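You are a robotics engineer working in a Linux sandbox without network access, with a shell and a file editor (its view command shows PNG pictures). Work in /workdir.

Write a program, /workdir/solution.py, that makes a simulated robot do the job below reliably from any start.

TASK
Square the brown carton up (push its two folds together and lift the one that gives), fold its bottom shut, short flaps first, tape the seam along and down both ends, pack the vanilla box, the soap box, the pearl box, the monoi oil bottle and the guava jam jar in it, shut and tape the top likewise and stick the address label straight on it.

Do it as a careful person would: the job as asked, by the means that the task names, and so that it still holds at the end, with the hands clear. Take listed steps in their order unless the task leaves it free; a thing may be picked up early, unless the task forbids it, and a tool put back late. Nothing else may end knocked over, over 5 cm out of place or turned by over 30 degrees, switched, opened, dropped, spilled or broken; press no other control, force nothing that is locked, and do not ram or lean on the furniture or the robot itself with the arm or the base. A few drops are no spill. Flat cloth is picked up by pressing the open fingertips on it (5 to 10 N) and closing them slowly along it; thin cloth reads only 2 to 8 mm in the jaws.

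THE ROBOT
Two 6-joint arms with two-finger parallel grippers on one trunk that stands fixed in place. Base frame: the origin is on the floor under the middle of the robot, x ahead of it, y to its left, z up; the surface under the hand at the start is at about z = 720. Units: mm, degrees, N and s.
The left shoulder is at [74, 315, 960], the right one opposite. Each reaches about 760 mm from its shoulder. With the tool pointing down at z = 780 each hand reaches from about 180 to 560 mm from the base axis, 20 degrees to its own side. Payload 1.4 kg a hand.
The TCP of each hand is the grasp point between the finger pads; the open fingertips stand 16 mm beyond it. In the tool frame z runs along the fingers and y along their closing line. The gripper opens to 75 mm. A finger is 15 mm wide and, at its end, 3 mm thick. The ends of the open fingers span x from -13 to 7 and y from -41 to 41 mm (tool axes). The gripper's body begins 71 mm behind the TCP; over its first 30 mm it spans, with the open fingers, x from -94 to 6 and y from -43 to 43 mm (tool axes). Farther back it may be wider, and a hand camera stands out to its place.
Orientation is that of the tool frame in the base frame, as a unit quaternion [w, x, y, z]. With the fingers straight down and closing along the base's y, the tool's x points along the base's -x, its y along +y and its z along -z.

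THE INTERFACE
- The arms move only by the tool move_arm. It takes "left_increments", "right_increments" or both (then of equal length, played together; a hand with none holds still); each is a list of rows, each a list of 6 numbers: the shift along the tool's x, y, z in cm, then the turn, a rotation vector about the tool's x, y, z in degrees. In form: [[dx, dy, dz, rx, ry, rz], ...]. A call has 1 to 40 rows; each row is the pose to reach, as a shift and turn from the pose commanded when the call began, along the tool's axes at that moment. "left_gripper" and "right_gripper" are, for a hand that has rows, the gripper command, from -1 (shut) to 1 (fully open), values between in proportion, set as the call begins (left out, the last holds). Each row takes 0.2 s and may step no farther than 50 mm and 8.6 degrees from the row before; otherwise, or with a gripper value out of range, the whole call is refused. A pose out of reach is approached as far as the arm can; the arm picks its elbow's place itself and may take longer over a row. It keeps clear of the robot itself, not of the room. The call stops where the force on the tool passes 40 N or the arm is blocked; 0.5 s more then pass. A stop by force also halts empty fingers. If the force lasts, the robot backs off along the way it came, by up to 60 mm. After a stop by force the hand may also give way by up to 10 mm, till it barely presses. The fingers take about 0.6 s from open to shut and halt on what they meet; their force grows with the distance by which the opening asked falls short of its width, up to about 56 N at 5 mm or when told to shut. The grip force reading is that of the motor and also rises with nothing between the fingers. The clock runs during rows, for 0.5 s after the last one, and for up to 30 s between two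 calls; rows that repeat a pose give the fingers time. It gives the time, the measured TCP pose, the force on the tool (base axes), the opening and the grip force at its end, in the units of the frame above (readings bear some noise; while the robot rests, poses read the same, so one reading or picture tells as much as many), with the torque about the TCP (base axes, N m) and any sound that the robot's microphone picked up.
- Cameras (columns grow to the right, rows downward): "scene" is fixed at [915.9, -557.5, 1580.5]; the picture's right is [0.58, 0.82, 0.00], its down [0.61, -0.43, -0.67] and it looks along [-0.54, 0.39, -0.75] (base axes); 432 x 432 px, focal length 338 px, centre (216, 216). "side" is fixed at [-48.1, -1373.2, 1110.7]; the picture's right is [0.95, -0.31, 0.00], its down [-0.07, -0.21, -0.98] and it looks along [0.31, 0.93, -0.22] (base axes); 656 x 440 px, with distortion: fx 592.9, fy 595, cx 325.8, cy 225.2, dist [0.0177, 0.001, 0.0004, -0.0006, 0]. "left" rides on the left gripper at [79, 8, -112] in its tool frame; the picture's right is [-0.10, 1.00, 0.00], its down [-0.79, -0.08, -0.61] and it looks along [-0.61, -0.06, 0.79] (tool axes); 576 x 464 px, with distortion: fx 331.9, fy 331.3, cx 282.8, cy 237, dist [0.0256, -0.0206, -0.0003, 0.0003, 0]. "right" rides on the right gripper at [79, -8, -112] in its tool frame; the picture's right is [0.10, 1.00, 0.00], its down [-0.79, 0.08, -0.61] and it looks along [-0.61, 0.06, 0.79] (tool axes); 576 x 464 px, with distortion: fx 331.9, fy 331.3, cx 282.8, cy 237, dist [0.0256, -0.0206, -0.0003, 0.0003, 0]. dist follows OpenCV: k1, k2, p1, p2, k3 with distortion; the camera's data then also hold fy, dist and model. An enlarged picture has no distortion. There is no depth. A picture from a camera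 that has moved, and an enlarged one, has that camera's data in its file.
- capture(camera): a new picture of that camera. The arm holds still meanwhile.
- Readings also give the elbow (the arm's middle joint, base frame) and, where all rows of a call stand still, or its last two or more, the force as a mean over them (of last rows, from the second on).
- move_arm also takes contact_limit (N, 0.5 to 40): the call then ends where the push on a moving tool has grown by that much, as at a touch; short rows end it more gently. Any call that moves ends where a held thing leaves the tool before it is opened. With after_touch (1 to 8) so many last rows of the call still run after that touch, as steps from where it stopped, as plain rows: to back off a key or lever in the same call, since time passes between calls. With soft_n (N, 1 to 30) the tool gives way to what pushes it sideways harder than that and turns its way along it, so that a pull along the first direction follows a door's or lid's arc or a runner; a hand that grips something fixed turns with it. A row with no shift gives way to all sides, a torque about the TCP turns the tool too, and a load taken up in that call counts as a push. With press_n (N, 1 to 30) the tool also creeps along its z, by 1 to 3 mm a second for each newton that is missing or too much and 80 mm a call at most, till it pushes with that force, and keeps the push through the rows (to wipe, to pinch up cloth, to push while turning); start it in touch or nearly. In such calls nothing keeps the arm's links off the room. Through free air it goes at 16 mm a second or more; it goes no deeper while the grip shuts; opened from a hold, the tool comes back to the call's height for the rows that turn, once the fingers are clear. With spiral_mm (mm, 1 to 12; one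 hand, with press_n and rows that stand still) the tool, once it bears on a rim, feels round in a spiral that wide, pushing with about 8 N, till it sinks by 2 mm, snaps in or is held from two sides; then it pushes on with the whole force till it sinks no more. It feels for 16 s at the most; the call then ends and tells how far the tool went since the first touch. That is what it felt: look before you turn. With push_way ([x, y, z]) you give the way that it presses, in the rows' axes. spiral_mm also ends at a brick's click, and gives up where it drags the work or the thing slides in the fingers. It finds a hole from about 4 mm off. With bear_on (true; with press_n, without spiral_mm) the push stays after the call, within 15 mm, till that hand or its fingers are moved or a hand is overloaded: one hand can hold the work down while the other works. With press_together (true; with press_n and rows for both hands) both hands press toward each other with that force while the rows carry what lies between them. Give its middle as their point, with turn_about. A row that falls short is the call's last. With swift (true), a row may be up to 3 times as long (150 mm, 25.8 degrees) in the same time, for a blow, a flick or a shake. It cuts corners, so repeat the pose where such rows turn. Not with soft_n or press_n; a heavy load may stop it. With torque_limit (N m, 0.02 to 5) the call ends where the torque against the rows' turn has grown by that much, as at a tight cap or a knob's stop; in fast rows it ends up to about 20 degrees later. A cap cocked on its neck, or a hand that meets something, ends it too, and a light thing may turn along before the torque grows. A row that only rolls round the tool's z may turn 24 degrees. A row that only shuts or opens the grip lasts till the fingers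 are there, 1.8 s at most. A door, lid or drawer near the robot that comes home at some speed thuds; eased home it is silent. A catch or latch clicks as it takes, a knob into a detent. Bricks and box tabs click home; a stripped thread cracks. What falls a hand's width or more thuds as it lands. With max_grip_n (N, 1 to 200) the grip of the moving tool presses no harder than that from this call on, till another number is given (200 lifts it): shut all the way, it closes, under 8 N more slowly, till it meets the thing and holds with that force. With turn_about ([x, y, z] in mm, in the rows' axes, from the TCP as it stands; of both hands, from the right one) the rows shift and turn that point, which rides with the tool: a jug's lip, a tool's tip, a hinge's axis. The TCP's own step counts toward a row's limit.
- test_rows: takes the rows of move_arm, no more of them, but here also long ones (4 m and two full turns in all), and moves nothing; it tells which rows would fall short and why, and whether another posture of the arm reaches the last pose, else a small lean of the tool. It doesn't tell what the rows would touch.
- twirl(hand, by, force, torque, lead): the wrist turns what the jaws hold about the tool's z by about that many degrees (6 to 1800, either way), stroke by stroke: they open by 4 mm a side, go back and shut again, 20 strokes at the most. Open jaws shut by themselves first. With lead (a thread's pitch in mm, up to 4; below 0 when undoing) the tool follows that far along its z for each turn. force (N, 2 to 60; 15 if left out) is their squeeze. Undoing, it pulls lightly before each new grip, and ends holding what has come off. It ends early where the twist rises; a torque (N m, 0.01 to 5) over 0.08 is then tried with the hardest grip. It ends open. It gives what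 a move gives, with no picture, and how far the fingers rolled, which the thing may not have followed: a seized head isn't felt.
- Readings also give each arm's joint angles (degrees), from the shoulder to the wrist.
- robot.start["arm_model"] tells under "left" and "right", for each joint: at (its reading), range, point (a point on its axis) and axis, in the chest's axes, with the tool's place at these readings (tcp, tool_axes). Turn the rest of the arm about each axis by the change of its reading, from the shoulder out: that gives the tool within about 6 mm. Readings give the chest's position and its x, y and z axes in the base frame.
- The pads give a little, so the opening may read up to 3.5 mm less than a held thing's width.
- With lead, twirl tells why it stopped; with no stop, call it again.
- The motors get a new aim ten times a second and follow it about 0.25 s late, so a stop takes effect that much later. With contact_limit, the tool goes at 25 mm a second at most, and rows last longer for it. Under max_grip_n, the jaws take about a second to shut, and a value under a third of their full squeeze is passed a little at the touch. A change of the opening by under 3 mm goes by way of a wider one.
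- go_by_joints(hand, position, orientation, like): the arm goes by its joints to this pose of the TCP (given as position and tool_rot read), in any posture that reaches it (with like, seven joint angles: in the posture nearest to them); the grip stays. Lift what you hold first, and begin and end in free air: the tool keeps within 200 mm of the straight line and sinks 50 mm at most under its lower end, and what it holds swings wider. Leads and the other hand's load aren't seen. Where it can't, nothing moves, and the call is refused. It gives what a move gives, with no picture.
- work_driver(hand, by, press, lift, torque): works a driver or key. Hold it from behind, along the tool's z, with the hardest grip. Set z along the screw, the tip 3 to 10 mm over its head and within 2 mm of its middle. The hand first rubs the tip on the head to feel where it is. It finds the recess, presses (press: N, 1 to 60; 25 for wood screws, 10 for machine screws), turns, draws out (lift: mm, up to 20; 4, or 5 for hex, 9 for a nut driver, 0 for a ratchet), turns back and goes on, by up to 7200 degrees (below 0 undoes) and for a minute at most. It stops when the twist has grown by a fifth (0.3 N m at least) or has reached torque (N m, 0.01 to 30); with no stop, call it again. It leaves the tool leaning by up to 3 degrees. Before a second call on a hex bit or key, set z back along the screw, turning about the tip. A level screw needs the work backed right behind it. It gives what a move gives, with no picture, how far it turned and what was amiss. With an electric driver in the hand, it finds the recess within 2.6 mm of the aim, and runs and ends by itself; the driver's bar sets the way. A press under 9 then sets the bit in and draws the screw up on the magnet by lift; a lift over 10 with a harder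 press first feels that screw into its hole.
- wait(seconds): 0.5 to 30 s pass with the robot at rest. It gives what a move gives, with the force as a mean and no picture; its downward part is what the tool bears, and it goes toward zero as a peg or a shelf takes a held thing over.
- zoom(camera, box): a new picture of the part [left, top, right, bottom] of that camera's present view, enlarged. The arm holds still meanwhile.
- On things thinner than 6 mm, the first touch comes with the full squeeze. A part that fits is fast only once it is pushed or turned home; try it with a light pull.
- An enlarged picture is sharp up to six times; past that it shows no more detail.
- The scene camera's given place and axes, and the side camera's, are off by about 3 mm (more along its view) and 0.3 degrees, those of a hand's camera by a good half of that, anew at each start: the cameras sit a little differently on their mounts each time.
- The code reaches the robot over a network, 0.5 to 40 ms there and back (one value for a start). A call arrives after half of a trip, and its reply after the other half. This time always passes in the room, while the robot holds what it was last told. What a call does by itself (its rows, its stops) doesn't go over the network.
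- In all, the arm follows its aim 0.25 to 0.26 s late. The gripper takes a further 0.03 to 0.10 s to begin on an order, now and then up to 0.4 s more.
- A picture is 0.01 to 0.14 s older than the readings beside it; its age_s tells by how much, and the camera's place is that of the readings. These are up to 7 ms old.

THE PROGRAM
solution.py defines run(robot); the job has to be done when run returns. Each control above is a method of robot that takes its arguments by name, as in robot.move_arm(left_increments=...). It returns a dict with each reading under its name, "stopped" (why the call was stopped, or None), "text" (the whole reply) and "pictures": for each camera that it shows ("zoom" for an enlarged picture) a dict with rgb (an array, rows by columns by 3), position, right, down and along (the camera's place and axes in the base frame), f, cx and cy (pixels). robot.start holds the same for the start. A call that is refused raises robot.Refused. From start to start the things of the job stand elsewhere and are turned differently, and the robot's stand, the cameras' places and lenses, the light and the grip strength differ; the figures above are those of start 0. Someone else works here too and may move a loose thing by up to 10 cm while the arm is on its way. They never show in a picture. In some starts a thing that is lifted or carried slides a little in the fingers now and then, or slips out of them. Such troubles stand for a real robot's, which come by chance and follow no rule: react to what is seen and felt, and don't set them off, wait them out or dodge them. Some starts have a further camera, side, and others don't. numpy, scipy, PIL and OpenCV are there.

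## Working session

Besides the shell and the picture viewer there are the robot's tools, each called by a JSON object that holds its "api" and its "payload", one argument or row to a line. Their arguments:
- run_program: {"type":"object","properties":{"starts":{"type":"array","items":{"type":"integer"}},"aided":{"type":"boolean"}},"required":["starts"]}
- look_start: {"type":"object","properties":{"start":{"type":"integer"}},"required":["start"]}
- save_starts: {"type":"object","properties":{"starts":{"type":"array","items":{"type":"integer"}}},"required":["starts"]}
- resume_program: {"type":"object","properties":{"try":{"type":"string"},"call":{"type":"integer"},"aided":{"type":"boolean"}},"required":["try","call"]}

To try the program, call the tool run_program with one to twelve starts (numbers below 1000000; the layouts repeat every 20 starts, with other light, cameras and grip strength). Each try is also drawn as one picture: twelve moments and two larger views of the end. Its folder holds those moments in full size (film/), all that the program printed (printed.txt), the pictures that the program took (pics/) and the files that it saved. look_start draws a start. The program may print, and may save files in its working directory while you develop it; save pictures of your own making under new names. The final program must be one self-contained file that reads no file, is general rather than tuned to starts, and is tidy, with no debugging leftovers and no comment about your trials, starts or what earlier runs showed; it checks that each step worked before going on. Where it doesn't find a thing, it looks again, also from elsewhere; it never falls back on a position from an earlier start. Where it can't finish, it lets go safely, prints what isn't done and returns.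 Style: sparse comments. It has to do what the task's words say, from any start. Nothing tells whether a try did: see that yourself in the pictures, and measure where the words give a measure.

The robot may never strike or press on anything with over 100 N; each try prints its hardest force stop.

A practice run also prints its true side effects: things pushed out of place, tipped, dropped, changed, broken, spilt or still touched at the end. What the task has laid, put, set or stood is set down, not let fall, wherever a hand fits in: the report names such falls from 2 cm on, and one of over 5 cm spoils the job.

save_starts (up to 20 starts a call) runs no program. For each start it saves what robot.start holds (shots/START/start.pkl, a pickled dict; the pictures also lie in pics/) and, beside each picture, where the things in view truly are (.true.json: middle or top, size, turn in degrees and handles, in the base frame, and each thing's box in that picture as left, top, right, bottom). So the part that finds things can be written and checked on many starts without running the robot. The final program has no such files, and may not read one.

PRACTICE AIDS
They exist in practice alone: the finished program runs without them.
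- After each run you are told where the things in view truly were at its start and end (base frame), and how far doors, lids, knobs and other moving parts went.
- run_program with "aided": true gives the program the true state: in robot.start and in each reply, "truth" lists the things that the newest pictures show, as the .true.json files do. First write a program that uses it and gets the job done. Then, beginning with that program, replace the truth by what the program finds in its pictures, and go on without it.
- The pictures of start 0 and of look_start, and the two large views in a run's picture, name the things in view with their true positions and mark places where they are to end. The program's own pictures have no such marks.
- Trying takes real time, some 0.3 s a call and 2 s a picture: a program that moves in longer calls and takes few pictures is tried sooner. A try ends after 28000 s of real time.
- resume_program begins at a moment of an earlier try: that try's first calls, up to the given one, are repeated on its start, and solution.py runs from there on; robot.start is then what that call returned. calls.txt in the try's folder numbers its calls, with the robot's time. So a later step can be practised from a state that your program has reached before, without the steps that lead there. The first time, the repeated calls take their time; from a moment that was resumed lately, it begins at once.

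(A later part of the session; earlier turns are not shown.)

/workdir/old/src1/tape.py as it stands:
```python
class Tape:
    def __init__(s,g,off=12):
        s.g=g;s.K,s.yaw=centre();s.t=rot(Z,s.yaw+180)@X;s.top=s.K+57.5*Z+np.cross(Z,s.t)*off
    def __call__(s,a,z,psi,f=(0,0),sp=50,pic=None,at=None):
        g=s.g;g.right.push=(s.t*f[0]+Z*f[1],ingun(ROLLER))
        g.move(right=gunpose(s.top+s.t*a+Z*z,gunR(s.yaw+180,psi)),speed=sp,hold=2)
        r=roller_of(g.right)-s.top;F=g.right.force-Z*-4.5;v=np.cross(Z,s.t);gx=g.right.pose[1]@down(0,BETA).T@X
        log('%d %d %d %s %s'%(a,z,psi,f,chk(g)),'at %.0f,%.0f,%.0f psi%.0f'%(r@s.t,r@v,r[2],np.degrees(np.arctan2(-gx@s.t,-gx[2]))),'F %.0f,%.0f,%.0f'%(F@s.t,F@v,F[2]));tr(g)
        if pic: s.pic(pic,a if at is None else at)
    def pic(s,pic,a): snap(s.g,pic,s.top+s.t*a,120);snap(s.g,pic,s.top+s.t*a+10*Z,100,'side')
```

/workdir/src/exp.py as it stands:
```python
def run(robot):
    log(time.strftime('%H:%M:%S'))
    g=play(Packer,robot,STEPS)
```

View /workdir/runs/063_start22/film.png

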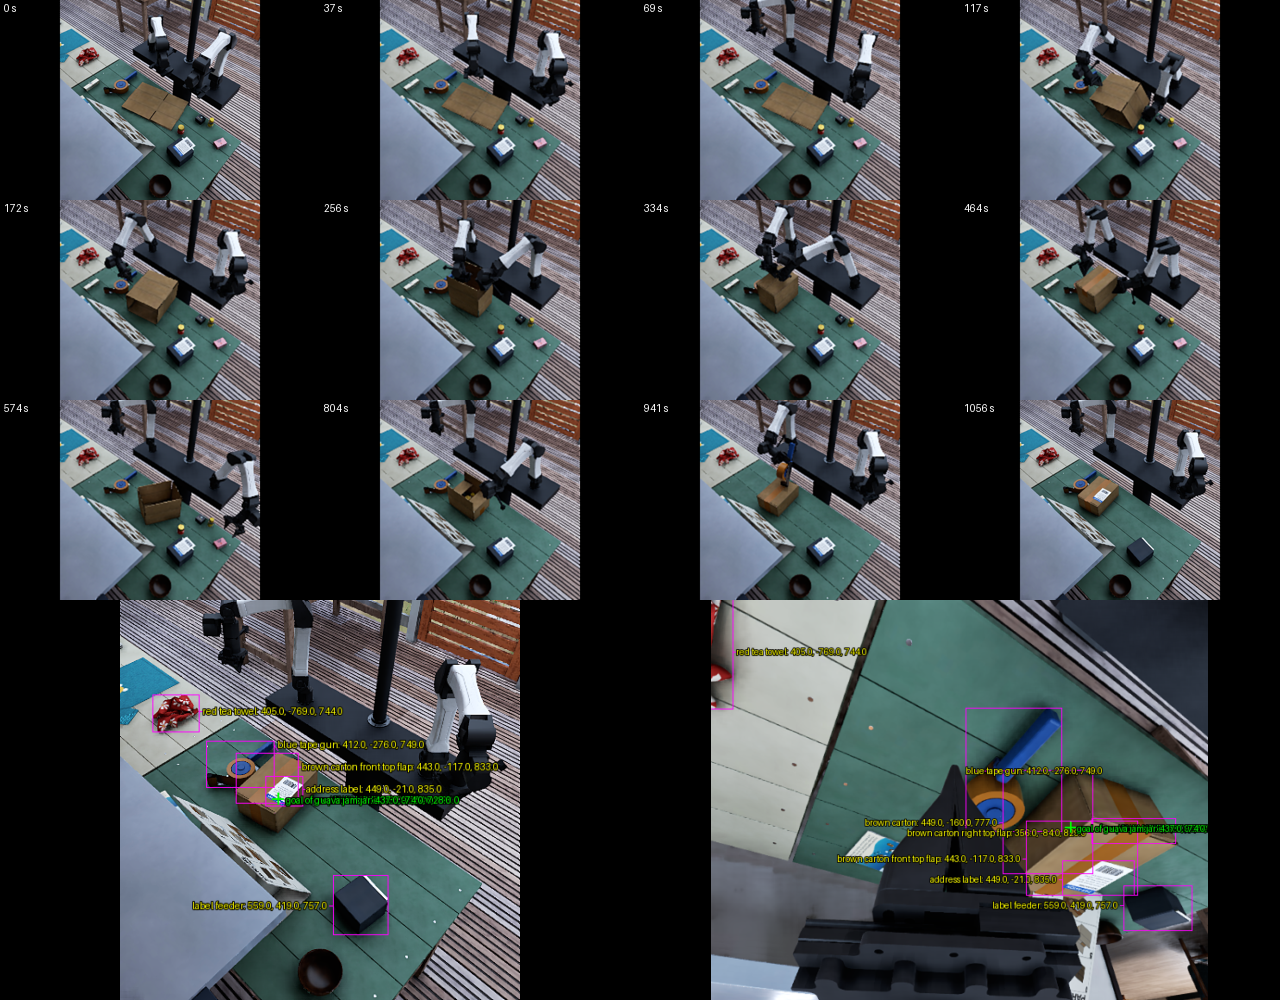

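```bash
cd /workdir && ls && wc -l src/*.py && cat b.sh && cat tools/s.sh && ls runs | tail -20
```

```text
__pycache__
b.sh
l.sh
old
pics
runs
shots
solution.py
src
start0
tools
view
    68 src/body.py
     1 src/cal_dev.py
   148 src/carton.py
   182 src/core.py
    92 src/dev.py
     3 src/exp.py
   108 src/eyes.py
   392 src/fold.py
     3 src/job.py
   318 src/motion.py
   234 src/pack.py
   211 src/see.py
   279 src/tape.py
   154 src/things.py
   205 src/work.py
  2398 total
#!/bin/bash
cd /workdir; cat src/{core,body,motion,see,carton,eyes}.py $(for f in things work fold tape pack job; do ls src/$f.py 2>/dev/null; done) src/dev.py ${@:-src/exp.py} > solution.py; python3 -m py_compile solution.py
#!/bin/bash
# s.sh RUN: one line per start with the checkpoint times, stops and odd sightings
cd /workdir; for d in runs/$1*; do echo "${d#runs/}: $(grep '== ck' $d/log.txt | awk '{printf "%s:%s/%s ",substr($2,3),$4,substr($5,2)}') $(tail -2 $d/log.txt | grep -i 'error\|trouble' | cut -c1-90)"; grep -n '  ! ' $d/log.txt | grep -v "heard: *\(rip\|snap\)" | cut -c1-${2:-170} | head -${3:-4}; grep -n 'SAW.*off \(inf\|[0-9][0-9][0-9]\|[1-9][0-9]\)\b' $d/log.txt | cut -c1-130 | head -${3:-4}; done
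061_start11
061_start13
061_start15
061_start3
061_start4
061_start5
061_start7
061_start9
062_start20
062_start21
062_start23
062_start24
062_start25
062_start27
062_start29
062_start31
063_start22
063_start24
063_start25
063_start29
```

```bash
cd /workdir && cat src/tape.py
```

```text
# Shutting the long flaps and taping the seam

ROLLER = vec(141.5, -50.5, 29)
GUN_GRASP = vec(-47, -17, 24)
NOSE_DOWN = np.array([[0, 1, 0], [0, 0, -1], [-1, 0, 0]], float)
WALL = HALF_A + CARD / 2 + 12
# The roller's way: along the seam, above the top, and the gun's lean. Leaning more at the far end, the gun's side
# plate would meet the edge; leaning less at the near end, its blade cuts the tape.
OVER_END = (140, 45, 24)
FAR_WALL = ((152, 24, 20), (147, -42, 13), (WALL, -42, 13), (WALL, -22, 14), (WALL, -8, 17))
FAR_EDGE = ((140, 4, 22), (132, 20, 26), (113, 19, 28), (113, 12, 28))
NEAR_EDGE = ((-122, 20, 37), (-143, 15, 43), (-144, -11, 48), (-WALL, -11, 48))
NEAR_WALL = ((-WALL, -48, 52),)
CUT = ((-WALL, -48, 44), (-138, -48, 36), (-141, -48, 28))
AWAY = ((-165, -40, 30), (-165, 40, 30))
HALFWAY, PAST_PIN, SEAM_END = (45, 12, 22), (-62, 12, 32), (-114, 12, 34)
HOLDING = 13
# For the sake of reach, the gun may be skewed and banked a little at the near and the far end
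TWISTS = ((0, 0), (5, 0), (0, -7), (5, -7), (9, -7)), ((0, 0), (-5, 0), (-5, 7))


def gun_grasp(place, slant):
    origin, R = standing(place)
    return origin + R @ GUN_GRASP, R @ down(0, slant)


def gun_hold(slant):
    return relative(gun_grasp(0 * X, slant), standing(0 * X))


def roller_pose(carton, hold, twists, a, height, lean):
    (near_skew, near_bank), (far_skew, far_bank) = twists
    skew, bank = np.interp(a, (-120, 120), (near_skew, far_skew)), np.interp(a, (-135, -115, 115, 135), (near_bank, 0, 0, far_bank))
    return carrying(hold, carton.top(a, 0, height), rz(carton.yaw + skew) @ rx(bank) @ ry(-lean) @ NOSE_DOWN, ROLLER)


def straddle_pose(carton, turn, pitch, along, height):
    """The open fingers, one on each long flap, near the end."""
    return tip(carton.top(along, 0, height), down(carton.yaw + turn, pitch), vec(6, 0, 16))


def pin_pose(carton, turn, pitch, height):
    return tip(carton.top(50, 48, height), down(carton.yaw + turn, pitch), CORNER)


def tape_share(views, carton, end):
    """How much of the seam (0) or of the wall at one end (-1, 1) is redder along its middle than beside it; None if it is not seen."""
    spots = [(end * (WALL - 12), -depth) for depth in range(12, 36, 4)] if end else [(a, 0) for a in range(-108, 109, 9)]
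    points = np.array([[carton.top(a, b, height) for b in (-9, 9, -42, 42)] for a, height in spots])
    normal, redder = (end * rz(carton.yaw) @ X if end else Z), []
    for view in views:
        if unit(view.p - points[0, 0]) @ normal > 0.2:
            colours = view.at(cv2.GaussianBlur(np.float32(view.rgb), (0, 0), 1.5) + 5, points)
            red = np.log(colours[..., 0] / colours[..., 1])
            redder.append(np.where(view.at(view.clear, points).all(1), red[:, :2].max(1) - red[:, 2:].mean(1), -np.inf))
    redder = np.max(redder + [np.full(len(spots), -np.inf)], 0)
    seen = np.isfinite(redder)
    return (redder[seen] > 0.035).mean() if seen.mean() > 0.4 else None


class Taper(Folder):
    def plan_roller(self, carton, hold):
        """The gun's twists at both ends, and the room that they leave."""
        def score(rows, twist):
            path = [roller_pose(carton, hold, (twist, twist), *at) for at in rows]
            return self.room({"right": path}, 22, alone=True, held=balls)

        balls = KINDS["tape gun"].balls(hold)
        ends = (SEAM_END,) + NEAR_EDGE[1:3] + NEAR_WALL + CUT[-1:] + AWAY, (OVER_END,) + FAR_WALL[:2] + FAR_EDGE[:1]
        plans = [self.choose(lambda twist: score(rows, twist), twists, enough=22, cost=lambda twist: 0.6 * abs(twist[0]) + abs(twist[1]))
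                 for rows, twists in zip(ends, TWISTS)]
        twists = [plan[0][0] for plan in plans]
        return twists, min(room for _, room in plans) - 0.3 * np.abs(twists).sum()

    def plan_slant(self, carton):
        def score(slant):
            yield self.plan_roller(carton, gun_hold(slant))[1]
            yield self.gun_room(carton, slant) + 10

        return self.choose(score, (34, 28, 22, 40), enough=22)

    def plan_beside(self, carton, pose, width, rows, *ranges):
        """How the left hand is best held on the carton while the gun goes through these rows."""
        def score(*option):
            yield self.room({"left": [pose(carton, *option, 90)]}, width, alone=True) + 10
            yield 2 * self.room_to_push("left", pose(carton, *option, 0), (-HOLDING * Z, TIP))
            yield self.room({"left": [pose(carton, *option, height) for height in (0, 25) for _ in rows], "right": guns * 2},
                            {"left": width, "right": 22}, held=KINDS["tape gun"].balls(hold))

        hold = gun_hold(34)
        twists = self.plan_roller(carton, hold)[0]
        guns = [roller_pose(carton, hold, twists, *at) for at in rows]
        return self.choose(score, *ranges, enough=22)

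    def plan_straddle(self, carton):
        return self.plan_beside(carton, straddle_pose, 60, (HALFWAY,), (0, -10, -20, 15, -30), (50, 55, 45), (-76, -62))

    def plan_pin(self, carton):
        return self.plan_beside(carton, pin_pose, 0, (PAST_PIN,) + CUT[-1:] + AWAY, (-90, -70, -50), (38, 46, 28))

    def gun_room(self, carton, slant):
        pose = gun_grasp(self.places["tape gun"], slant)
        path = [pose, hover(pose), shifted(pose, 100 * Z)]
        return self.room({"right": path}, 50, ("carton", "table", "tape gun"), True, [carton.bulk()])

    def tape_room(self, carton):
        carton = carton.moved(flaps=carton.flaps * [[0], [1]] + [[90], [0]])
        yield self.plan_slant(carton)[1]
        yield self.plan_flaps(carton, False)[1] + 8
        yield self.plan_straddle(carton)[1]
        yield self.plan_pin(carton)[1] + 16

    def fold_long(self, side, option, start, weight=0.0):
        """Folds a long flap. The other hand pushes against that, and the carton goes where it yields; or it presses down."""
        carton, other = self.carton, self.arm[OTHER[side]]
        angles = [start] + [angle for angle in (10, 20, 31, 43, 56, 72, 90) if angle > min(start + 5, 80)]
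        for before, angle in zip(angles, angles[1:]):
            normal = carton.on_flap(flap_of(carton, side, False), (before + angle) / 2, 0)[1]
            if not weight and before < 50:
                self.carton = slid(carton, b=other.miss @ rz(carton.yaw)[:, 1])
            self.arm[side].push = -6.5 * normal, TIP
            other.push = (3 if weight else 6.5) * normal * vec(1, 1, 0) - weight * Z, TIP
            moved = self.move(**{side: flap_pose(self.carton, side, False, option, angle), other.side: other.aim}, speed=80, hold=1)
            if not moved or (angle < 60 and (self.arm[side].miss - other.miss * (not weight)) @ normal > 22):
                return False
        return True

    def crease_long(self, first):
        """Folds the long flaps one after the other and holds them; let go, they spring back only halfway."""
        def angle(side):
            return self.carton.flaps[0, flap_of(self.carton, side, False)]

        second = OTHER[first]
        options = self.come_to_flaps(False, {first: 74, second: 35 if angle(second) < 20 else 10})
        folded = self.fold_long(first, options[first], angle(first))
        if folded:
            self.relax(second)
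            self.arm[first].push = -12 * Z, TIP
            self.move(**{first: self.arm[first].aim, second: [flap_pose(self.carton, second, False, options[second], angle(second), *at)
                                                              for at in ((35, 14), (74, 14), (74, 0))]}, speed=80)
            folded = self.fold_long(second, options[second], angle(second), 14)
        if folded:
            self.wait(20)
        self.relax()
        way = ((75, 4), (55, 8), (35, 20), (20, 60)) if folded else ((20, 30), (10, 60))
        self.move(**{side: [flap_pose(self.carton, side, False, options[side], at, gap=gap) for at, gap in way] for side in SIGN}, speed=80)
        self.carton.flaps[0, ::2] = 53 if folded else 15
        self.note_carton(self.carton)
        if not folded:
            self.see_carton("left", "right", loose=(1.5, 25, 4))

    def shut_long(self):
        """Shuts the long flaps and leaves the left hand holding both down; gives the way it is held."""
        def plan():
            option = self.plan_straddle(self.carton)[0]
            return {"left": straddle_pose(self.carton, *option, 95)}, option

        for first in ("left", "right") * 2:
            if self.carton.flaps[0, ::2].min() < 42:
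                self.crease_long(first)
            if self.carton.flaps[0, ::2].min() < 42:
                continue
            self.travel("right", shifted(hover(gun_grasp(self.places["tape gun"], 34)), 80 * Z), 50)
            option = self.approach(plan, 75, loose=(1.5, 14, 4))
            if self.carton.flaps[0, ::2].min() < 42:
                continue
            sprung = self.carton.flaps[0, ::2].min() < 70
            self.go("left", straddle_pose(self.carton, *option, 55), speed=80)
            self.settle("left")
            for height, width, weight in ((38, 75, 0), (25, 75, 5), (12, 64, 9), (0, 50, HOLDING)):
                self.left.push = -weight * Z * (sprung or height == 0), TIP
                self.go("left", straddle_pose(self.carton, *option, height), width, speed=35, hold=1)
            self.carton.flaps[0] = 90
            if abs(self.left.miss[2] + 2) < 9:
                return option
            self.relax()
            self.go("left", straddle_pose(self.carton, *option, 95), speed=80)
            self.carton.flaps[0, ::2] = 50
            self.see_carton("left", loose=(1.5, 25, 4))
        raise Trouble("the long flaps do not shut")

    def see_gun(self):
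        self.shoot("right"), self.shoot("left"), self.zoom(self.right.pose[0], 230)
        return 1

    def fetch_gun(self):
        """Brings the gun over the far end of the seam; gives its twists."""
        for _ in range(8):
            try:
                slant = self.plan_slant(self.carton)[0][0]
                if not self.pick("right", "tape gun", lambda place: gun_grasp(place, slant), 50, 22, 200):
                    if not self.gun_fell:
                        self.gun_rest = self.places["tape gun"]
                    continue
                twists, room = self.plan_roller(self.carton, self.right.hold)
                self.travel("right", roller_pose(self.carton, self.right.hold, twists, *OVER_END), speed=140, turn=28)
                if self.see_gun() > 0.2 and self.plan_roller(self.carton, self.right.hold)[1] > min(room, 6) - 8:
                    return self.plan_roller(self.carton, self.right.hold)[0]
                self.put("right", "tape gun", self.gun_rest, 50)
            except Slipped:
                self.gun_fell = True
                self.find_dropped("right", "tape gun")
        raise Trouble("the tape gun does not stay in the hand")

    def tape(self, straddle):
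        """Runs the tape up the far wall, along the seam and down the near wall, while the left hand keeps the carton still."""
        def roller():
            p, R = gun.pose
            return (p + R @ point - self.carton.top(0, 0, 0)) @ rz(self.carton.yaw)

        def roll(rows, onward=0, weight=0):
            gun.push = rz(self.carton.yaw) @ vec(onward, 0, -weight), point
            self.left.push = (rz(self.carton.yaw) @ vec(-0.8 * onward, 0, -holding), TIP) if holding else None
            self.move(self.left.aim if holding else None, [roller_pose(self.carton, gun.hold, twists, *row) for row in rows], speed=50, turn=20, hold=1)

        gun, holding = self.right, HOLDING
        twists = self.fetch_gun()
        point = gun.hold[0] + gun.hold[1] @ ROLLER
        roll(FAR_WALL[:1])
        self.settle("right")
        roll(FAR_WALL[1:3])
        roll(FAR_WALL[2:3], -5)
        roll(FAR_WALL[3:], -5)
        self.carton = slid(self.carton, np.clip(roller()[0] + 1.5 - WALL, -10, 10))
        roll(FAR_EDGE)
        roll(FAR_EDGE[-1:], 0, 8)
        roll([HALFWAY], -1.5, 9)
        self.relax("left")
        self.go("left", [straddle_pose(self.carton, *straddle, 20), shifted(straddle_pose(self.carton, *straddle, 50), rz(self.carton.yaw) @ vec(-30, 130, 0))])
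        self.home("left")
        holding = 0
        roll([PAST_PIN], -1, 8)
        pin = self.plan_pin(self.carton)[0]
        self.travel("left", pin_pose(self.carton, *pin, 45), 0)
        self.go("left", pin_pose(self.carton, *pin, 0), speed=50)
        holding, a = 13, SEAM_END[0] + 14
        for part in (1, 0.8, 0):
            roll([(a, *SEAM_END[1:])], 0, 7)
            a += part * np.clip(SEAM_END[0] - roller()[0], -20, 5)
        roll(NEAR_EDGE)
        roll(NEAR_EDGE[-1:], 5, 0.5)
        roll(NEAR_WALL, 5, 1)
        roll(CUT, 5.5, 1)
        roll(AWAY)
        self.shoot("right")
        self.relax()
        self.go("left", pin_pose(self.carton, *pin, 60))
        self.put("right", "tape gun", self.gun_rest, 50)

    def to_taping(self):
        self.bring(self.tape_room, self.edge_range(430, 90), (-140, -110, -170, -80, -200, -50, -230), (5, 0, 10, -5, 15, -10, 20),
                   lift=15 * (self.carton.stance == "legs"), enough=20)

    def taped(self):
        """Whether tape shows along the seam and down both ends."""
        self.home()
        self.see_carton(loose=(1.5, 14, 4))
        carton = self.carton
        if carton.flaps[0, ::2].min() < 80:
            return False
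        views = [self.look("right", carton.top(-70, 0, -20), 330, 0, 22), self.zoom(carton.top(0, 0, -20), 190)]
        shares = [tape_share(views, carton, end) for end in (-1, 0, 1)]
        return all(share is None or share > 0.7 for share in shares)

    def seal(self):
        for _ in range(3):
            try:
                self.tape(self.shut_long())
            except Slipped:
                self.relax()
                self.go("left", shifted(self.left.aim, 60 * Z))
                self.home("left")
                self.gun_fell = True
                self.find_dropped("right", "tape gun")
            if self.taped():
                return
        raise Trouble("the seam is not taped from end to end")
```

```bash
cd /workdir && cat src/core.py src/body.py src/motion.py
```

```text
"""Squares, folds, tapes, packs, closes and labels a carton with two soft arms."""
import itertools
import re

import cv2
import numpy as np
from scipy.ndimage import gaussian_filter1d, map_coordinates
from scipy.spatial.transform import Rotation

X, Y, Z = np.eye(3)
TABLE = 720.0
SIGN = {"left": 1.0, "right": -1.0}
OTHER = {"left": "right", "right": "left"}


class Trouble(Exception):
    pass


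class Slipped(Trouble):
    pass


# Geometry. A pose is (point, axes); most functions also take stacks of them.

def vec(*a):
    return np.array(a, float)


def unit(v):
    return v / (np.linalg.norm(v, axis=-1, keepdims=True) + 1e-12)


def wrap(degrees, period=360):
    return (degrees + period / 2) % period - period / 2


def heading(v):
    return np.degrees(np.arctan2(v[1], v[0]))


def spin(k, degrees):
    a = np.radians(degrees)
    i, j = (k + 1) % 3, (k + 2) % 3
    R = np.zeros(np.shape(a) + (3, 3))
    R[..., k, k] = 1
    R[..., i, i] = R[..., j, j] = np.cos(a)
    R[..., j, i] = np.sin(a)
    R[..., i, j] = -R[..., j, i]
    return R


def rx(degrees):
    return spin(0, degrees)


def ry(degrees):
    return spin(1, degrees)


def rz(degrees):
    return spin(2, degrees)


def rotvec(R):
    return np.degrees(Rotation.from_matrix(R).as_rotvec())


def from_rotvec(v):
    return Rotation.from_rotvec(np.radians(v)).as_matrix()


def down(yaw=0.0, pitch=0.0):
    """Fingers down, then pitched forward and turned about the vertical."""
    return rz(yaw) @ ry(180 - pitch)


def leaning(way, lean):
    """The turn that swings fingers which point down toward the heading way."""
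    return rz(way) @ ry(-lean) @ rz(-way)


TIP = vec(-3, 0, 16)


def tip(p, R, at=TIP):
    """The pose that puts this point of the tool at p."""
    return p - R @ at, R


def touching(p, R, normal):
    """The pose in which the shut fingertips touch, at p, a face with this normal."""
    return tip(p, R, TIP - vec(10, 3, 0) * np.tanh(6 * normal @ R))


def shifted(pose, by):
    return pose[0] + by, pose[1]


def backed(pose, by):
    return pose[0] - by * pose[1][:, 2], pose[1]


def relative(pose, other):
    """The other pose, in the axes of the first."""
    return pose[1].T @ (other[0] - pose[0]), pose[1].T @ other[1]


def carrying(hold, p, R, at=0 * X):
    """The pose of the tool that gives a held thing the axes R and puts its point at on p."""
    return tip(p, R @ hold[1].T, hold[0] + hold[1] @ at)


def between(a, b, u):
    return a[0] + (b[0] - a[0]) * u, from_rotvec(rotvec(b[1] @ a[1].T) * u) @ a[1]


def apart(a, b):
    return np.linalg.norm(a[0] - b[0]), np.linalg.norm(rotvec(b[1] @ a[1].T))


def stack(poses):
    return np.array([p for p, _ in poses]), np.array([R for _, R in poses])


def pose_of(reply, side):
    w, x, y, z = reply[side + "_tool_rot"]
    return np.array(reply[side + "_position"], float), Rotation.from_quat([x, y, z, w]).as_matrix()


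# The arms

LIMITS = np.array([[-148, 173], [-88, 118], [2, 175], [-88, 88], [2, 178], [-118, 118]], float)
WRIST = vec(44, 0, 166.3)
MOUNT = np.array([[0, 0, 1], [0, 1, 0], [-1, 0, 0]], float)


def base(side):
    return vec(60, 300 * SIGN[side], 960)


def joints(side, p, R):
    """Joint angles for a TCP pose, and how much farther the arm could stretch."""
    s = SIGN[side]
    w = p - R @ WRIST - base(side)
    yaw = np.degrees(np.arctan2(w[..., 1], w[..., 0]))
    Ra = rz(-yaw) @ R
    swing = np.degrees(np.arcsin(np.clip(Ra[..., 1, 2], -1, 1)))
    pitch = wrap(np.degrees(np.arctan2(-Ra[..., 2, 2], Ra[..., 0, 2])) - 90) + 90
    Rw = rz(-swing) @ ry(-pitch) @ Ra
    roll = np.degrees(np.arctan2(Rw[..., 2, 1], Rw[..., 1, 1]))
    r = np.hypot(w[..., 0], w[..., 1]) - 20 - 74 * np.cos(np.radians(pitch))
    h = w[..., 2] + 74 * np.sin(np.radians(pitch))
    a, b, d = 264.0, np.hypot(245, 60), np.hypot(r, h)
    spare = a + b - 1 - d
    d = np.clip(d, 20, a + b - 1e-6)
    shoulder = np.degrees(np.arctan2(r, h) - np.arccos(np.clip((a * a + d * d - b * b) / (2 * a * d), -1, 1)))
    elbow = 180 - np.degrees(np.arccos(np.clip((a * a + b * b - d * d) / (2 * a * b), -1, 1)) - np.arctan2(60, 245))
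    q = np.stack([-s * yaw, shoulder, elbow, pitch - shoulder - elbow + 90, 90 + s * swing, -s * roll], -1)
    return q, spare


def forward(side, q):
    """TCP pose at these joint angles, and the points along the arm."""
    s = SIGN[side]
    R = rz(-s * q[..., 0])
    points = [base(side) + R @ vec(20, 0, 0)]
    for angle, link in ((q[..., 1], vec(0, 0, 264)), (q[..., 2] - 90, vec(245, 0, 60)), (q[..., 3], vec(74, 0, 0))):
        R = R @ ry(angle)
        points.append(points[-1] + R @ link)
    R = R @ rz(s * (q[..., 4] - 90)) @ rx(-s * q[..., 5]) @ MOUNT
    return points[-1] + R @ WRIST, R, points


def jacobian(side, q):
    """Columns: shift (mm) and turn (degrees) of the TCP for one degree of each joint."""
    s = SIGN[side]
    p, R, pts = forward(side, q)
    bend = rz(-s * q[0]) @ Y
    axes = np.array([-s * Z, bend, bend, bend, s * np.cross(unit(pts[3] - pts[2]), bend), -s * R[:, 2]])
    origins = np.array([base(side), pts[0], pts[1], pts[2], pts[3], pts[3]])
    return np.hstack([np.cross(axes, p - origins) * np.pi / 180, axes]).T


# Shapes for keeping clear: balls (x, y, z, radius) for the robot, blocks (centre, axes, half size) for the rest

def beads(a, b, r, r2=None):
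    r2 = r if r2 is None else r2
    n = int(np.linalg.norm(np.subtract(b, a)) / (0.55 * (r + r2))) + 2
    return np.linspace(np.r_[a, r], np.r_[b, r2], n)


PALM = np.vstack([beads((x, -29, -85), (x, 29, -85), 15) for x in (-80, -55, -30, -8)]
                 + [beads((-44, 0, -115), (-44, 0, -170), 31), beads((10, 0, -92), (70, 0, -115), 9), [[85, 0, -122, 21]]])
FINGER = np.vstack([beads((3, 2, 12), (-3, 14, -58), 4, 13), beads((-10, 2, 12), (-50, 8, -35), 4, 9),
                    beads((-50, 8, -35), (-85, 14, -58), 9, 13), beads((-15, 6, -15), (-40, 14, -58), 7, 13)])


def hand_balls(width):
    finger = FINGER + [0, width / 2, 0, 0]
    return np.vstack([PALM, finger, finger * [1, -1, 1, 1]])


def placed(balls, p, R):
    centres = np.einsum("...ij,nj->...ni", R, balls[:, :3]) + p[..., None, :]
    return np.concatenate([centres, np.broadcast_to(balls[:, 3:], centres.shape[:-1] + (1,))], -1)


def link_balls(side, q):
    _, _, (shoulder, elbow, wrist, swivel) = forward(side, q)
    bend = rz(-SIGN[side] * q[..., 0]) @ Y
    knee = elbow + rz(-SIGN[side] * q[..., 0]) @ ry(q[..., 1] + q[..., 2] - 90) @ Z * 60
    motor = swivel + 62 * np.cross(unit(swivel - wrist), bend)
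    rods = []
    for a, b, r, n in ((shoulder, elbow, 48, 6), (knee, wrist, 44, 7), (wrist, motor, 38, 4), (swivel, motor, 36, 2)):
        centres = a[..., None, :] + np.linspace(0, 1, n)[:, None] * (b - a)[..., None, :]
        rods.append(np.concatenate([centres, np.full(centres.shape[:-1] + (1,), r)], -1))
    return np.concatenate(rods, -2)


def gap(a, b):
    """The least gap between two sets of balls, for each pose of a stack."""
    p, q = a[..., :3], b[..., :3]
    square = (p * p).sum(-1)[..., :, None] + (q * q).sum(-1)[..., None, :] - 2 * p @ np.swapaxes(q, -1, -2)
    return (np.sqrt(np.maximum(square, 0)) - a[..., :, None, 3] - b[..., None, :, 3]).min((-1, -2))


def block_gap(balls, blocks):
    """The least gap between balls and blocks, for each pose of a stack."""
    centre, R, half = (np.array(part) for part in zip(*blocks))
    points = balls[..., :3].reshape(-1, 3)
    x, y, z = (abs(points @ R[:, :, k].T - (centre * R[:, :, k]).sum(1)) - half[:, k] for k in range(3))
    d = np.sqrt(sum(np.maximum(v, 0) ** 2 for v in (x, y, z))) + np.minimum(np.maximum(np.maximum(x, y), z), 0)
    return (d.min(1).reshape(balls.shape[:-1]) - balls[..., 3]).min(-1)


CORNERS = np.array(list(itertools.product((-1, 1), repeat=3)), float)


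def corners(block):
    centre, R, half = block
    return centre + (CORNERS * half) @ R.T


def block_balls(block, r):
    """Balls that fill a block."""
    centre, R, half = block
    r = min(r, half.min())
    grid = np.array(list(itertools.product(*(np.linspace(r - h, h - r, int(1.4 * (h - r) / r + 1.9)) for h in half))))
    return np.column_stack([centre + grid @ R.T, np.full(len(grid), r * 1.15)])


# Moving

FRICTION = vec(0.18, 0.55, 0.58, 0.55, 0.55, 0.3)
STIFFNESS = vec(80, 80, 80, 10, 10, 10) * np.pi / 180
BACKLASH = 0.08
MOST_LEAD = 100
BODY = ((25, 0, 830), (131, 426, 34)), ((0, 0, 1200), (40, 40, 400)), ((60, 300, 920), (50, 50, 70)), ((60, -300, 920), (50, 50, 70))
NOTHING = np.zeros((0, 4))


def each(value, side):
    return value[side] if isinstance(value, dict) else value


def true_pose(side, q, lag, cal):
    """cal: six joint offsets, the shift and tilt of the arm's base, and the shift and turn of the camera on its mount."""
    p, R, _ = forward(side, q + cal[:6] - BACKLASH * lag)
    tilt = rx(cal[9]) @ ry(cal[10])
    return (p - base(side)) @ tilt.T + base(side) + cal[6:9], tilt @ R


class Arm:
    """One arm: its calibration, what it was last told and where it truly is."""

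    def __init__(self, side, reply):
        self.side = side
        self.cal = np.zeros(17)
        self.lag = np.zeros(6)
        self.bias = np.zeros(6)
        self.load = self.push = self.hold = None
        self.held, self.gripped, self.unsure = NOTHING, 0.0, False
        self.read(reply)
        self.told = pose_of(reply, side)
        self.aim = self.pose

    def read(self, reply):
        self.q = joints(self.side, *pose_of(reply, self.side))[0]
        self.angles = list(reply[self.side + "_joint angles"])
        self.width = reply[self.side + "_gripper_width"]
        self.force = np.array(reply[self.side + "_wrist_force"])

    @property
    def pose(self):
        return true_pose(self.side, self.q, self.lag, self.cal)

    @property
    def miss(self):
        return self.pose[0] - self.aim[0]

    def joints(self, p, R):
        tilt = rx(self.cal[9]) @ ry(self.cal[10])
        q, spare = joints(self.side, (p - base(self.side) - self.cal[6:9]) @ tilt + base(self.side), tilt.T @ R)
        return q - self.cal[:6], spare

    def motor(self, p, R):
        return self.joints(p, R)[0]

    def margin(self, p, R):
        """The least distance from a limit, in degrees; negative out of reach."""
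        q, spare = self.joints(p, R)
        return np.minimum(spare / 2, np.minimum(q - LIMITS[:, 0], LIMITS[:, 1] - q).min(-1))

    def balls(self, pose=None, width=None, held=NOTHING):
        p, R = pose or self.pose
        hand = np.vstack([hand_balls(self.width if width is None else width), self.held, held])
        return np.concatenate([link_balls(self.side, joints(self.side, p, R)[0]), placed(hand, p, R)], -2)

    def give(self, q, R, *loads):
        """How far the soft joints must be led to bear a load or to push; each is (force, point of the tool)."""
        J, lead = jacobian(self.side, q), np.zeros(6)
        for force, point in filter(None, loads):
            lead += (J[:3].T @ force * 180 / np.pi + J[3:].T @ np.cross(R @ point, force)) / 1000 / STIFFNESS
        return lead

    def lead(self, pose, *loads):
        """How far the command lies beyond the pose; the robot takes too long a lead for a blocked arm."""
        q = self.motor(*pose)
        return np.linalg.norm(jacobian(self.side, q)[:3] @ self.give(q, pose[1], *loads))

    def order(self, p, R):
        q = self.motor(p, R)
        self.lag = np.clip(self.lag + (q - self.motor(*self.aim)) / 0.2, -1, 1)
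        self.aim = (p, R)
        give = self.give(q, R, self.load, self.push) * MOST_LEAD / max(self.lead(self.aim, self.load, self.push), MOST_LEAD)
        q = q + (FRICTION + BACKLASH) * self.lag + self.bias + give
        return forward(self.side, np.clip(q, LIMITS[:, 0] + 0.3, LIMITS[:, 1] - 0.3))[:2]


class Mover:
    """Moves the arms to true poses and keeps them clear of what is known to stand about."""

    def __init__(self, robot):
        self.robot = robot
        self.arm = {side: Arm(side, robot.start) for side in SIGN}
        self.left, self.right = self.arm["left"], self.arm["right"]
        self.blocks = {"robot": [(vec(*centre), np.eye(3), vec(*half)) for centre, half in BODY]}
        self.heard = []
        self.dice = np.random.default_rng(0)

    def take(self, reply):
        for arm in self.arm.values():
            arm.read(reply)
        self.heard += re.findall(r"heard: *(.*)", reply["text"])
        return reply

    def wait(self, seconds):
        self.take(self.robot.wait(seconds=seconds))

    def send(self, orders, grip, options):
        """Plays commanded poses; False if the robot stopped short of their end."""
        poses = {side: [self.arm[side].told] + list(path) for side, path in orders.items()}
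        fine = {side: [] for side in poses}
        for k in range(len(next(iter(orders.values())))):
            n = int(np.ceil(max(max(d / 48, a / 8.3, 1) for d, a in (apart(p[k], p[k + 1]) for p in poses.values()))))
            for side, p in poses.items():
                fine[side] += [between(p[k], p[k + 1], (i + 1) / n) for i in range(n)]
        for first in range(0, len(next(iter(fine.values()))), 40):
            args = dict(options)
            for side, path in fine.items():
                arm = self.arm[side]
                p0, R0 = arm.told
                args[side + "_increments"] = [np.r_[R0.T @ (p - p0) / 10, rotvec(R0.T @ R)].tolist() for p, R in path[first:first + 40]]
                arm.told = path[first:first + 40][-1]
                if side in grip:
                    args[side + "_gripper"] = float(np.clip(grip[side] / 37.5 - 1, -1, 1))
            reply = self.take(self.robot.move_arm(**args))
            short = {side: float(mm) for side, mm in re.findall(r"(left|right) hand out of reach.*?short by ([\d.]+) mm", reply["text"])}
            lost = [side for side in SIGN if reply["stopped"] or short.get(side, 0) > 10]
            for side in short:
                self.arm[side].unsure = True
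            for arm in (self.arm[side] for side in lost):
                arm.told = pose_of(reply, arm.side)
                if arm.side not in fine and arm.push:
                    self.send({arm.side: [arm.order(*arm.aim)]}, {}, {})
                elif "held thing left" not in (reply["stopped"] or ""):
                    arm.aim, arm.bias = arm.pose, np.zeros(6)
            for arm in (self.arm[side] for side in fine):
                if len(arm.held) and arm.width < arm.gripped - 6:
                    arm.aim = arm.pose
                    raise Slipped("a thing has slipped out of the %s hand" % arm.side)
            if "held thing left" in (reply["stopped"] or ""):
                row = re.search(r"in row (\d+)", reply["text"])
                done = first + (int(row.group(1)) - 1 if row else 0)
                return self.send({side: path[min(done, len(path) - 1):] for side, path in fine.items()}, grip, options)
            if lost:
                return False
        return True

    def resume_track(self, arm):
        """After a row that fell short, only a move by the joints tells what the arm is commanded to."""
        pose = forward(arm.side, arm.q)[:2]
        x, y, z, w = Rotation.from_matrix(pose[1]).as_quat()
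        try:
            self.take(self.robot.go_by_joints(hand=arm.side, position=pose[0].tolist(), orientation=[w, x, y, z], like=arm.angles))
            arm.told, arm.aim, arm.unsure = pose, arm.pose, False
        except self.robot.Refused:
            pass

    def move(self, left=None, right=None, speed=150, turn=35, grip=None, hold=0, **options):
        """Takes the tools through their waypoints, in step with each other."""
        paths = {side: [self.arm[side].aim] + (path if isinstance(path, list) else [path])
                 for side, path in (("left", left), ("right", right)) if path is not None}
        longest = max(map(len, paths.values()))
        paths = {side: path + path[-1:] * (longest - len(path)) for side, path in paths.items()}
        times = np.cumsum([0] + [max(max(d / speed, a / turn, 1e-4) for d, a in (apart(p[k], p[k + 1]) for p in paths.values()))
                                 for k in range(longest - 1)])
        orders = {side: [] for side in paths}
        for t in np.linspace(0, times[-1], int(np.ceil(times[-1] / 0.2)) + 1)[1:]:
            k = min(np.searchsorted(times, t - 1e-9), longest - 1) - 1
            for side, path in paths.items():
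                orders[side].append(self.arm[side].order(*between(path[k], path[k + 1], (t - times[k]) / (times[k + 1] - times[k]))))
        return self.send({side: rows + rows[-1:] * hold for side, rows in orders.items()}, grip or {}, options)

    def go(self, side, path, width=None, **options):
        return self.move(**{side: path}, grip=None if width is None else {side: width}, **options)

    def grip(self, side, width, force=200):
        self.send({side: [self.arm[side].told] * 4}, {side: width}, {"max_grip_n": force})
        self.arm[side].gripped = self.arm[side].width
        return self.arm[side].width

    def settle(self, *sides, tol=1.5):
        """Takes out what is left between the aim and the pose reached; for free air only."""
        for _ in range(2):
            todo = {}
            for side in sides:
                arm = self.arm[side]
                d, a = apart(arm.pose, arm.aim)
                if d > tol or a > tol / 2:
                    miss = arm.motor(*arm.aim) + BACKLASH * arm.lag - arm.q
                    arm.bias = np.clip(arm.bias + miss, -6, 6)
                    arm.lag = np.where(abs(miss) > 0.1, np.sign(miss), arm.lag)
                    todo[side] = arm.aim
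            if todo:
                self.move(**todo)

    def relax(self, *sides):
        for side in sides or SIGN:
            self.arm[side].push = None

    def clearance(self, balls, skip=(), also=()):
        """For each pose, an arm's gap to the table, to the things about and to its own upper part."""
        own, balls = gap(balls[..., 1:6:2, :], balls[..., 19:, :]), balls[..., 6:, :]
        body = balls[..., :13 + len(PALM), :] if "table" in skip else balls
        return np.min([own, (body[..., 2] - body[..., 3]).min(-1) - TABLE, self.distance(balls, skip, also)], 0)

    def distance(self, balls, skip=(), also=()):
        return block_gap(balls, [block for name, blocks in self.blocks.items() if name not in skip for block in blocks] + list(also))

    def room(self, paths, width=0, skip=("carton", "table"), alone=False, also=(), held=NOTHING):
        """How well the poses suit, in mm: the least of reach, clearance and the gap between the arms."""
        poses = {side: stack(path) for side, path in paths.items()}
        least = min(2.5 * self.arm[side].margin(*pose).min() for side, pose in poses.items())
        if least < -10:
            return least - 30
        balls = {side: self.arm[side].balls(pose, each(width, side), held if side == list(paths)[-1] else NOTHING) for side, pose in poses.items()}
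        for some in balls.values():
            least = min(least, self.clearance(some, skip, also).min())
        if not alone:
            pair = [balls[side] if side in balls else self.arm[side].balls() for side in SIGN]
            least = min(least, gap(*pair).min() - 30)
        return least

    def room_to_push(self, side, pose, push):
        """The robot refuses a command that comes near its body, and the command for a push lies well beyond the pose."""
        arm = self.arm[side]
        q = arm.motor(*pose)
        commands = forward(side, q + np.linspace(0, 1, 5)[:, None] * arm.give(q, pose[1], push))[:2]
        return min(block_gap(arm.balls(commands, 0)[:, 6:], self.blocks["robot"]).min() - 3, (MOST_LEAD + 20 - arm.lead(pose, push)) / 2)

    def choose(self, score, *ranges, enough=12, cost=None):
        """The best of all combinations, and its room: room counts up to enough, less the cost.

        A score may yield several rooms, the quick ones first; the least counts. Options early in their ranges cost less.
        """
        cost = cost or (lambda *option: 0.4 * sum(list(values).index(value) for values, value in zip(ranges, option)))
        best, chosen = -np.inf, None
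        for option in sorted(itertools.product(*ranges), key=lambda option: cost(*option)):
            price, room = cost(*option), np.inf
            if enough - price <= best:
                break
            rooms = score(*option)
            for part in [rooms] if np.isscalar(rooms) else rooms:
                room = min(room, part)
                if room - price <= best:
                    break
            else:
                best, chosen = min(room, enough) - price, (option, room)
        return chosen

    def way(self, side, goal, width, skip):
        """Poses of a free way to the goal, straight in the joints between up to two turning points."""
        arm, other = self.arm[side], self.arm[OTHER[side]].balls()
        a, b = joints(side, *arm.aim)[0], joints(side, *goal)[0]

        def sample(vias, n=7):
            nodes = np.vstack([a, vias, b])
            return np.vstack([np.linspace(nodes[k], nodes[k + 1], n + 1)[1:] for k in range(3)])

        def cost(vias):
            q = np.vstack([a, sample(vias)])
            p, R, _ = forward(side, q)
            balls = arm.balls((p, R), width)
            free = np.minimum(self.clearance(balls, skip), gap(balls[:, ::2], other[::2]) - 35)
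            steps = np.linalg.norm(np.diff(p, axis=0), axis=1) + 1.5 * np.linalg.norm(np.diff(q, axis=0), axis=1)
            run = np.r_[0, np.cumsum(steps)]
            need = np.minimum(32, np.minimum(free[0] + 0.15 * run, free[-1] + 0.15 * (run[-1] - run)))
            short = np.maximum(need - free, 0).max() + np.maximum(3 - arm.margin(p, R)[1:-1], 0).max()
            return 40 * short + run[-1] + 3 * max(steps.max() - 90, 0), short

        def raised(pose, up):
            lean = leaning(heading(pose[0] - base(side)), up / 8)
            return joints(side, pose[0] + up * Z, lean @ pose[1])[0]

        best = np.array([a + (b - a) / 3, b + (a - b) / 3])
        value, short = cost(best)
        if short > 1:
            tries = [np.array([raised(arm.aim, u), raised(goal, v)]) for u in (10, 70, 140, 220) for v in (10, 70, 140, 220)]
            for k in range(240):
                if k >= len(tries) and short < 1 and k > 40:
                    break
                vias = tries[k] if k < len(tries) else best + self.dice.normal(size=(2, 6)) * self.dice.choice([4, 10, 22])
                vias = np.clip(vias, LIMITS[:, 0] + 6, LIMITS[:, 1] - 12)
                found = cost(vias)
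                if found[0] < value:
                    best, (value, short) = vias, found
        return list(zip(*forward(side, sample(best))[:2]))[:-1] + [goal]

    def travel(self, side, goal, width=None, skip=(), speed=230, turn=45):
        arm = self.arm[side]
        arm.push, arm.bias = None, np.zeros(6)
        for _ in range(3):
            if arm.unsure:
                self.resume_track(arm)
            path = self.way(side, goal, max(arm.width, width or 0), skip)
            if self.go(side, path, width, speed=speed, turn=turn):
                return
            self.go(side, shifted(arm.aim, vec(-15, 25 * SIGN[side], 25)))
        raise Trouble("the %s arm found no free way" % side)

    def arrive(self, goals, width=None):
        """Brings one hand or both to their goals, with the other arm out of the way."""
        def clear(side):
            return gap(self.arm[side].balls(goals[side], each(width, side)), self.arm[OTHER[side]].balls())

        order = sorted(goals, key=clear, reverse=True)
        if clear(order[0]) < 90 and not self.arm[OTHER[order[0]]].push:
            self.home(OTHER[order[0]])
        for side in order:
            self.travel(side, goals[side], each(width, side))

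    def home(self, *sides):
        for side in sorted(sides or SIGN, key=lambda s: -self.arm[s].aim[0][1] * SIGN[s]):
            goal = vec(235, 480 * SIGN[side], 1010), down(-25 * SIGN[side], 10)
            if apart(self.arm[side].aim, goal)[0] > 20:
                self.travel(side, goal)
```

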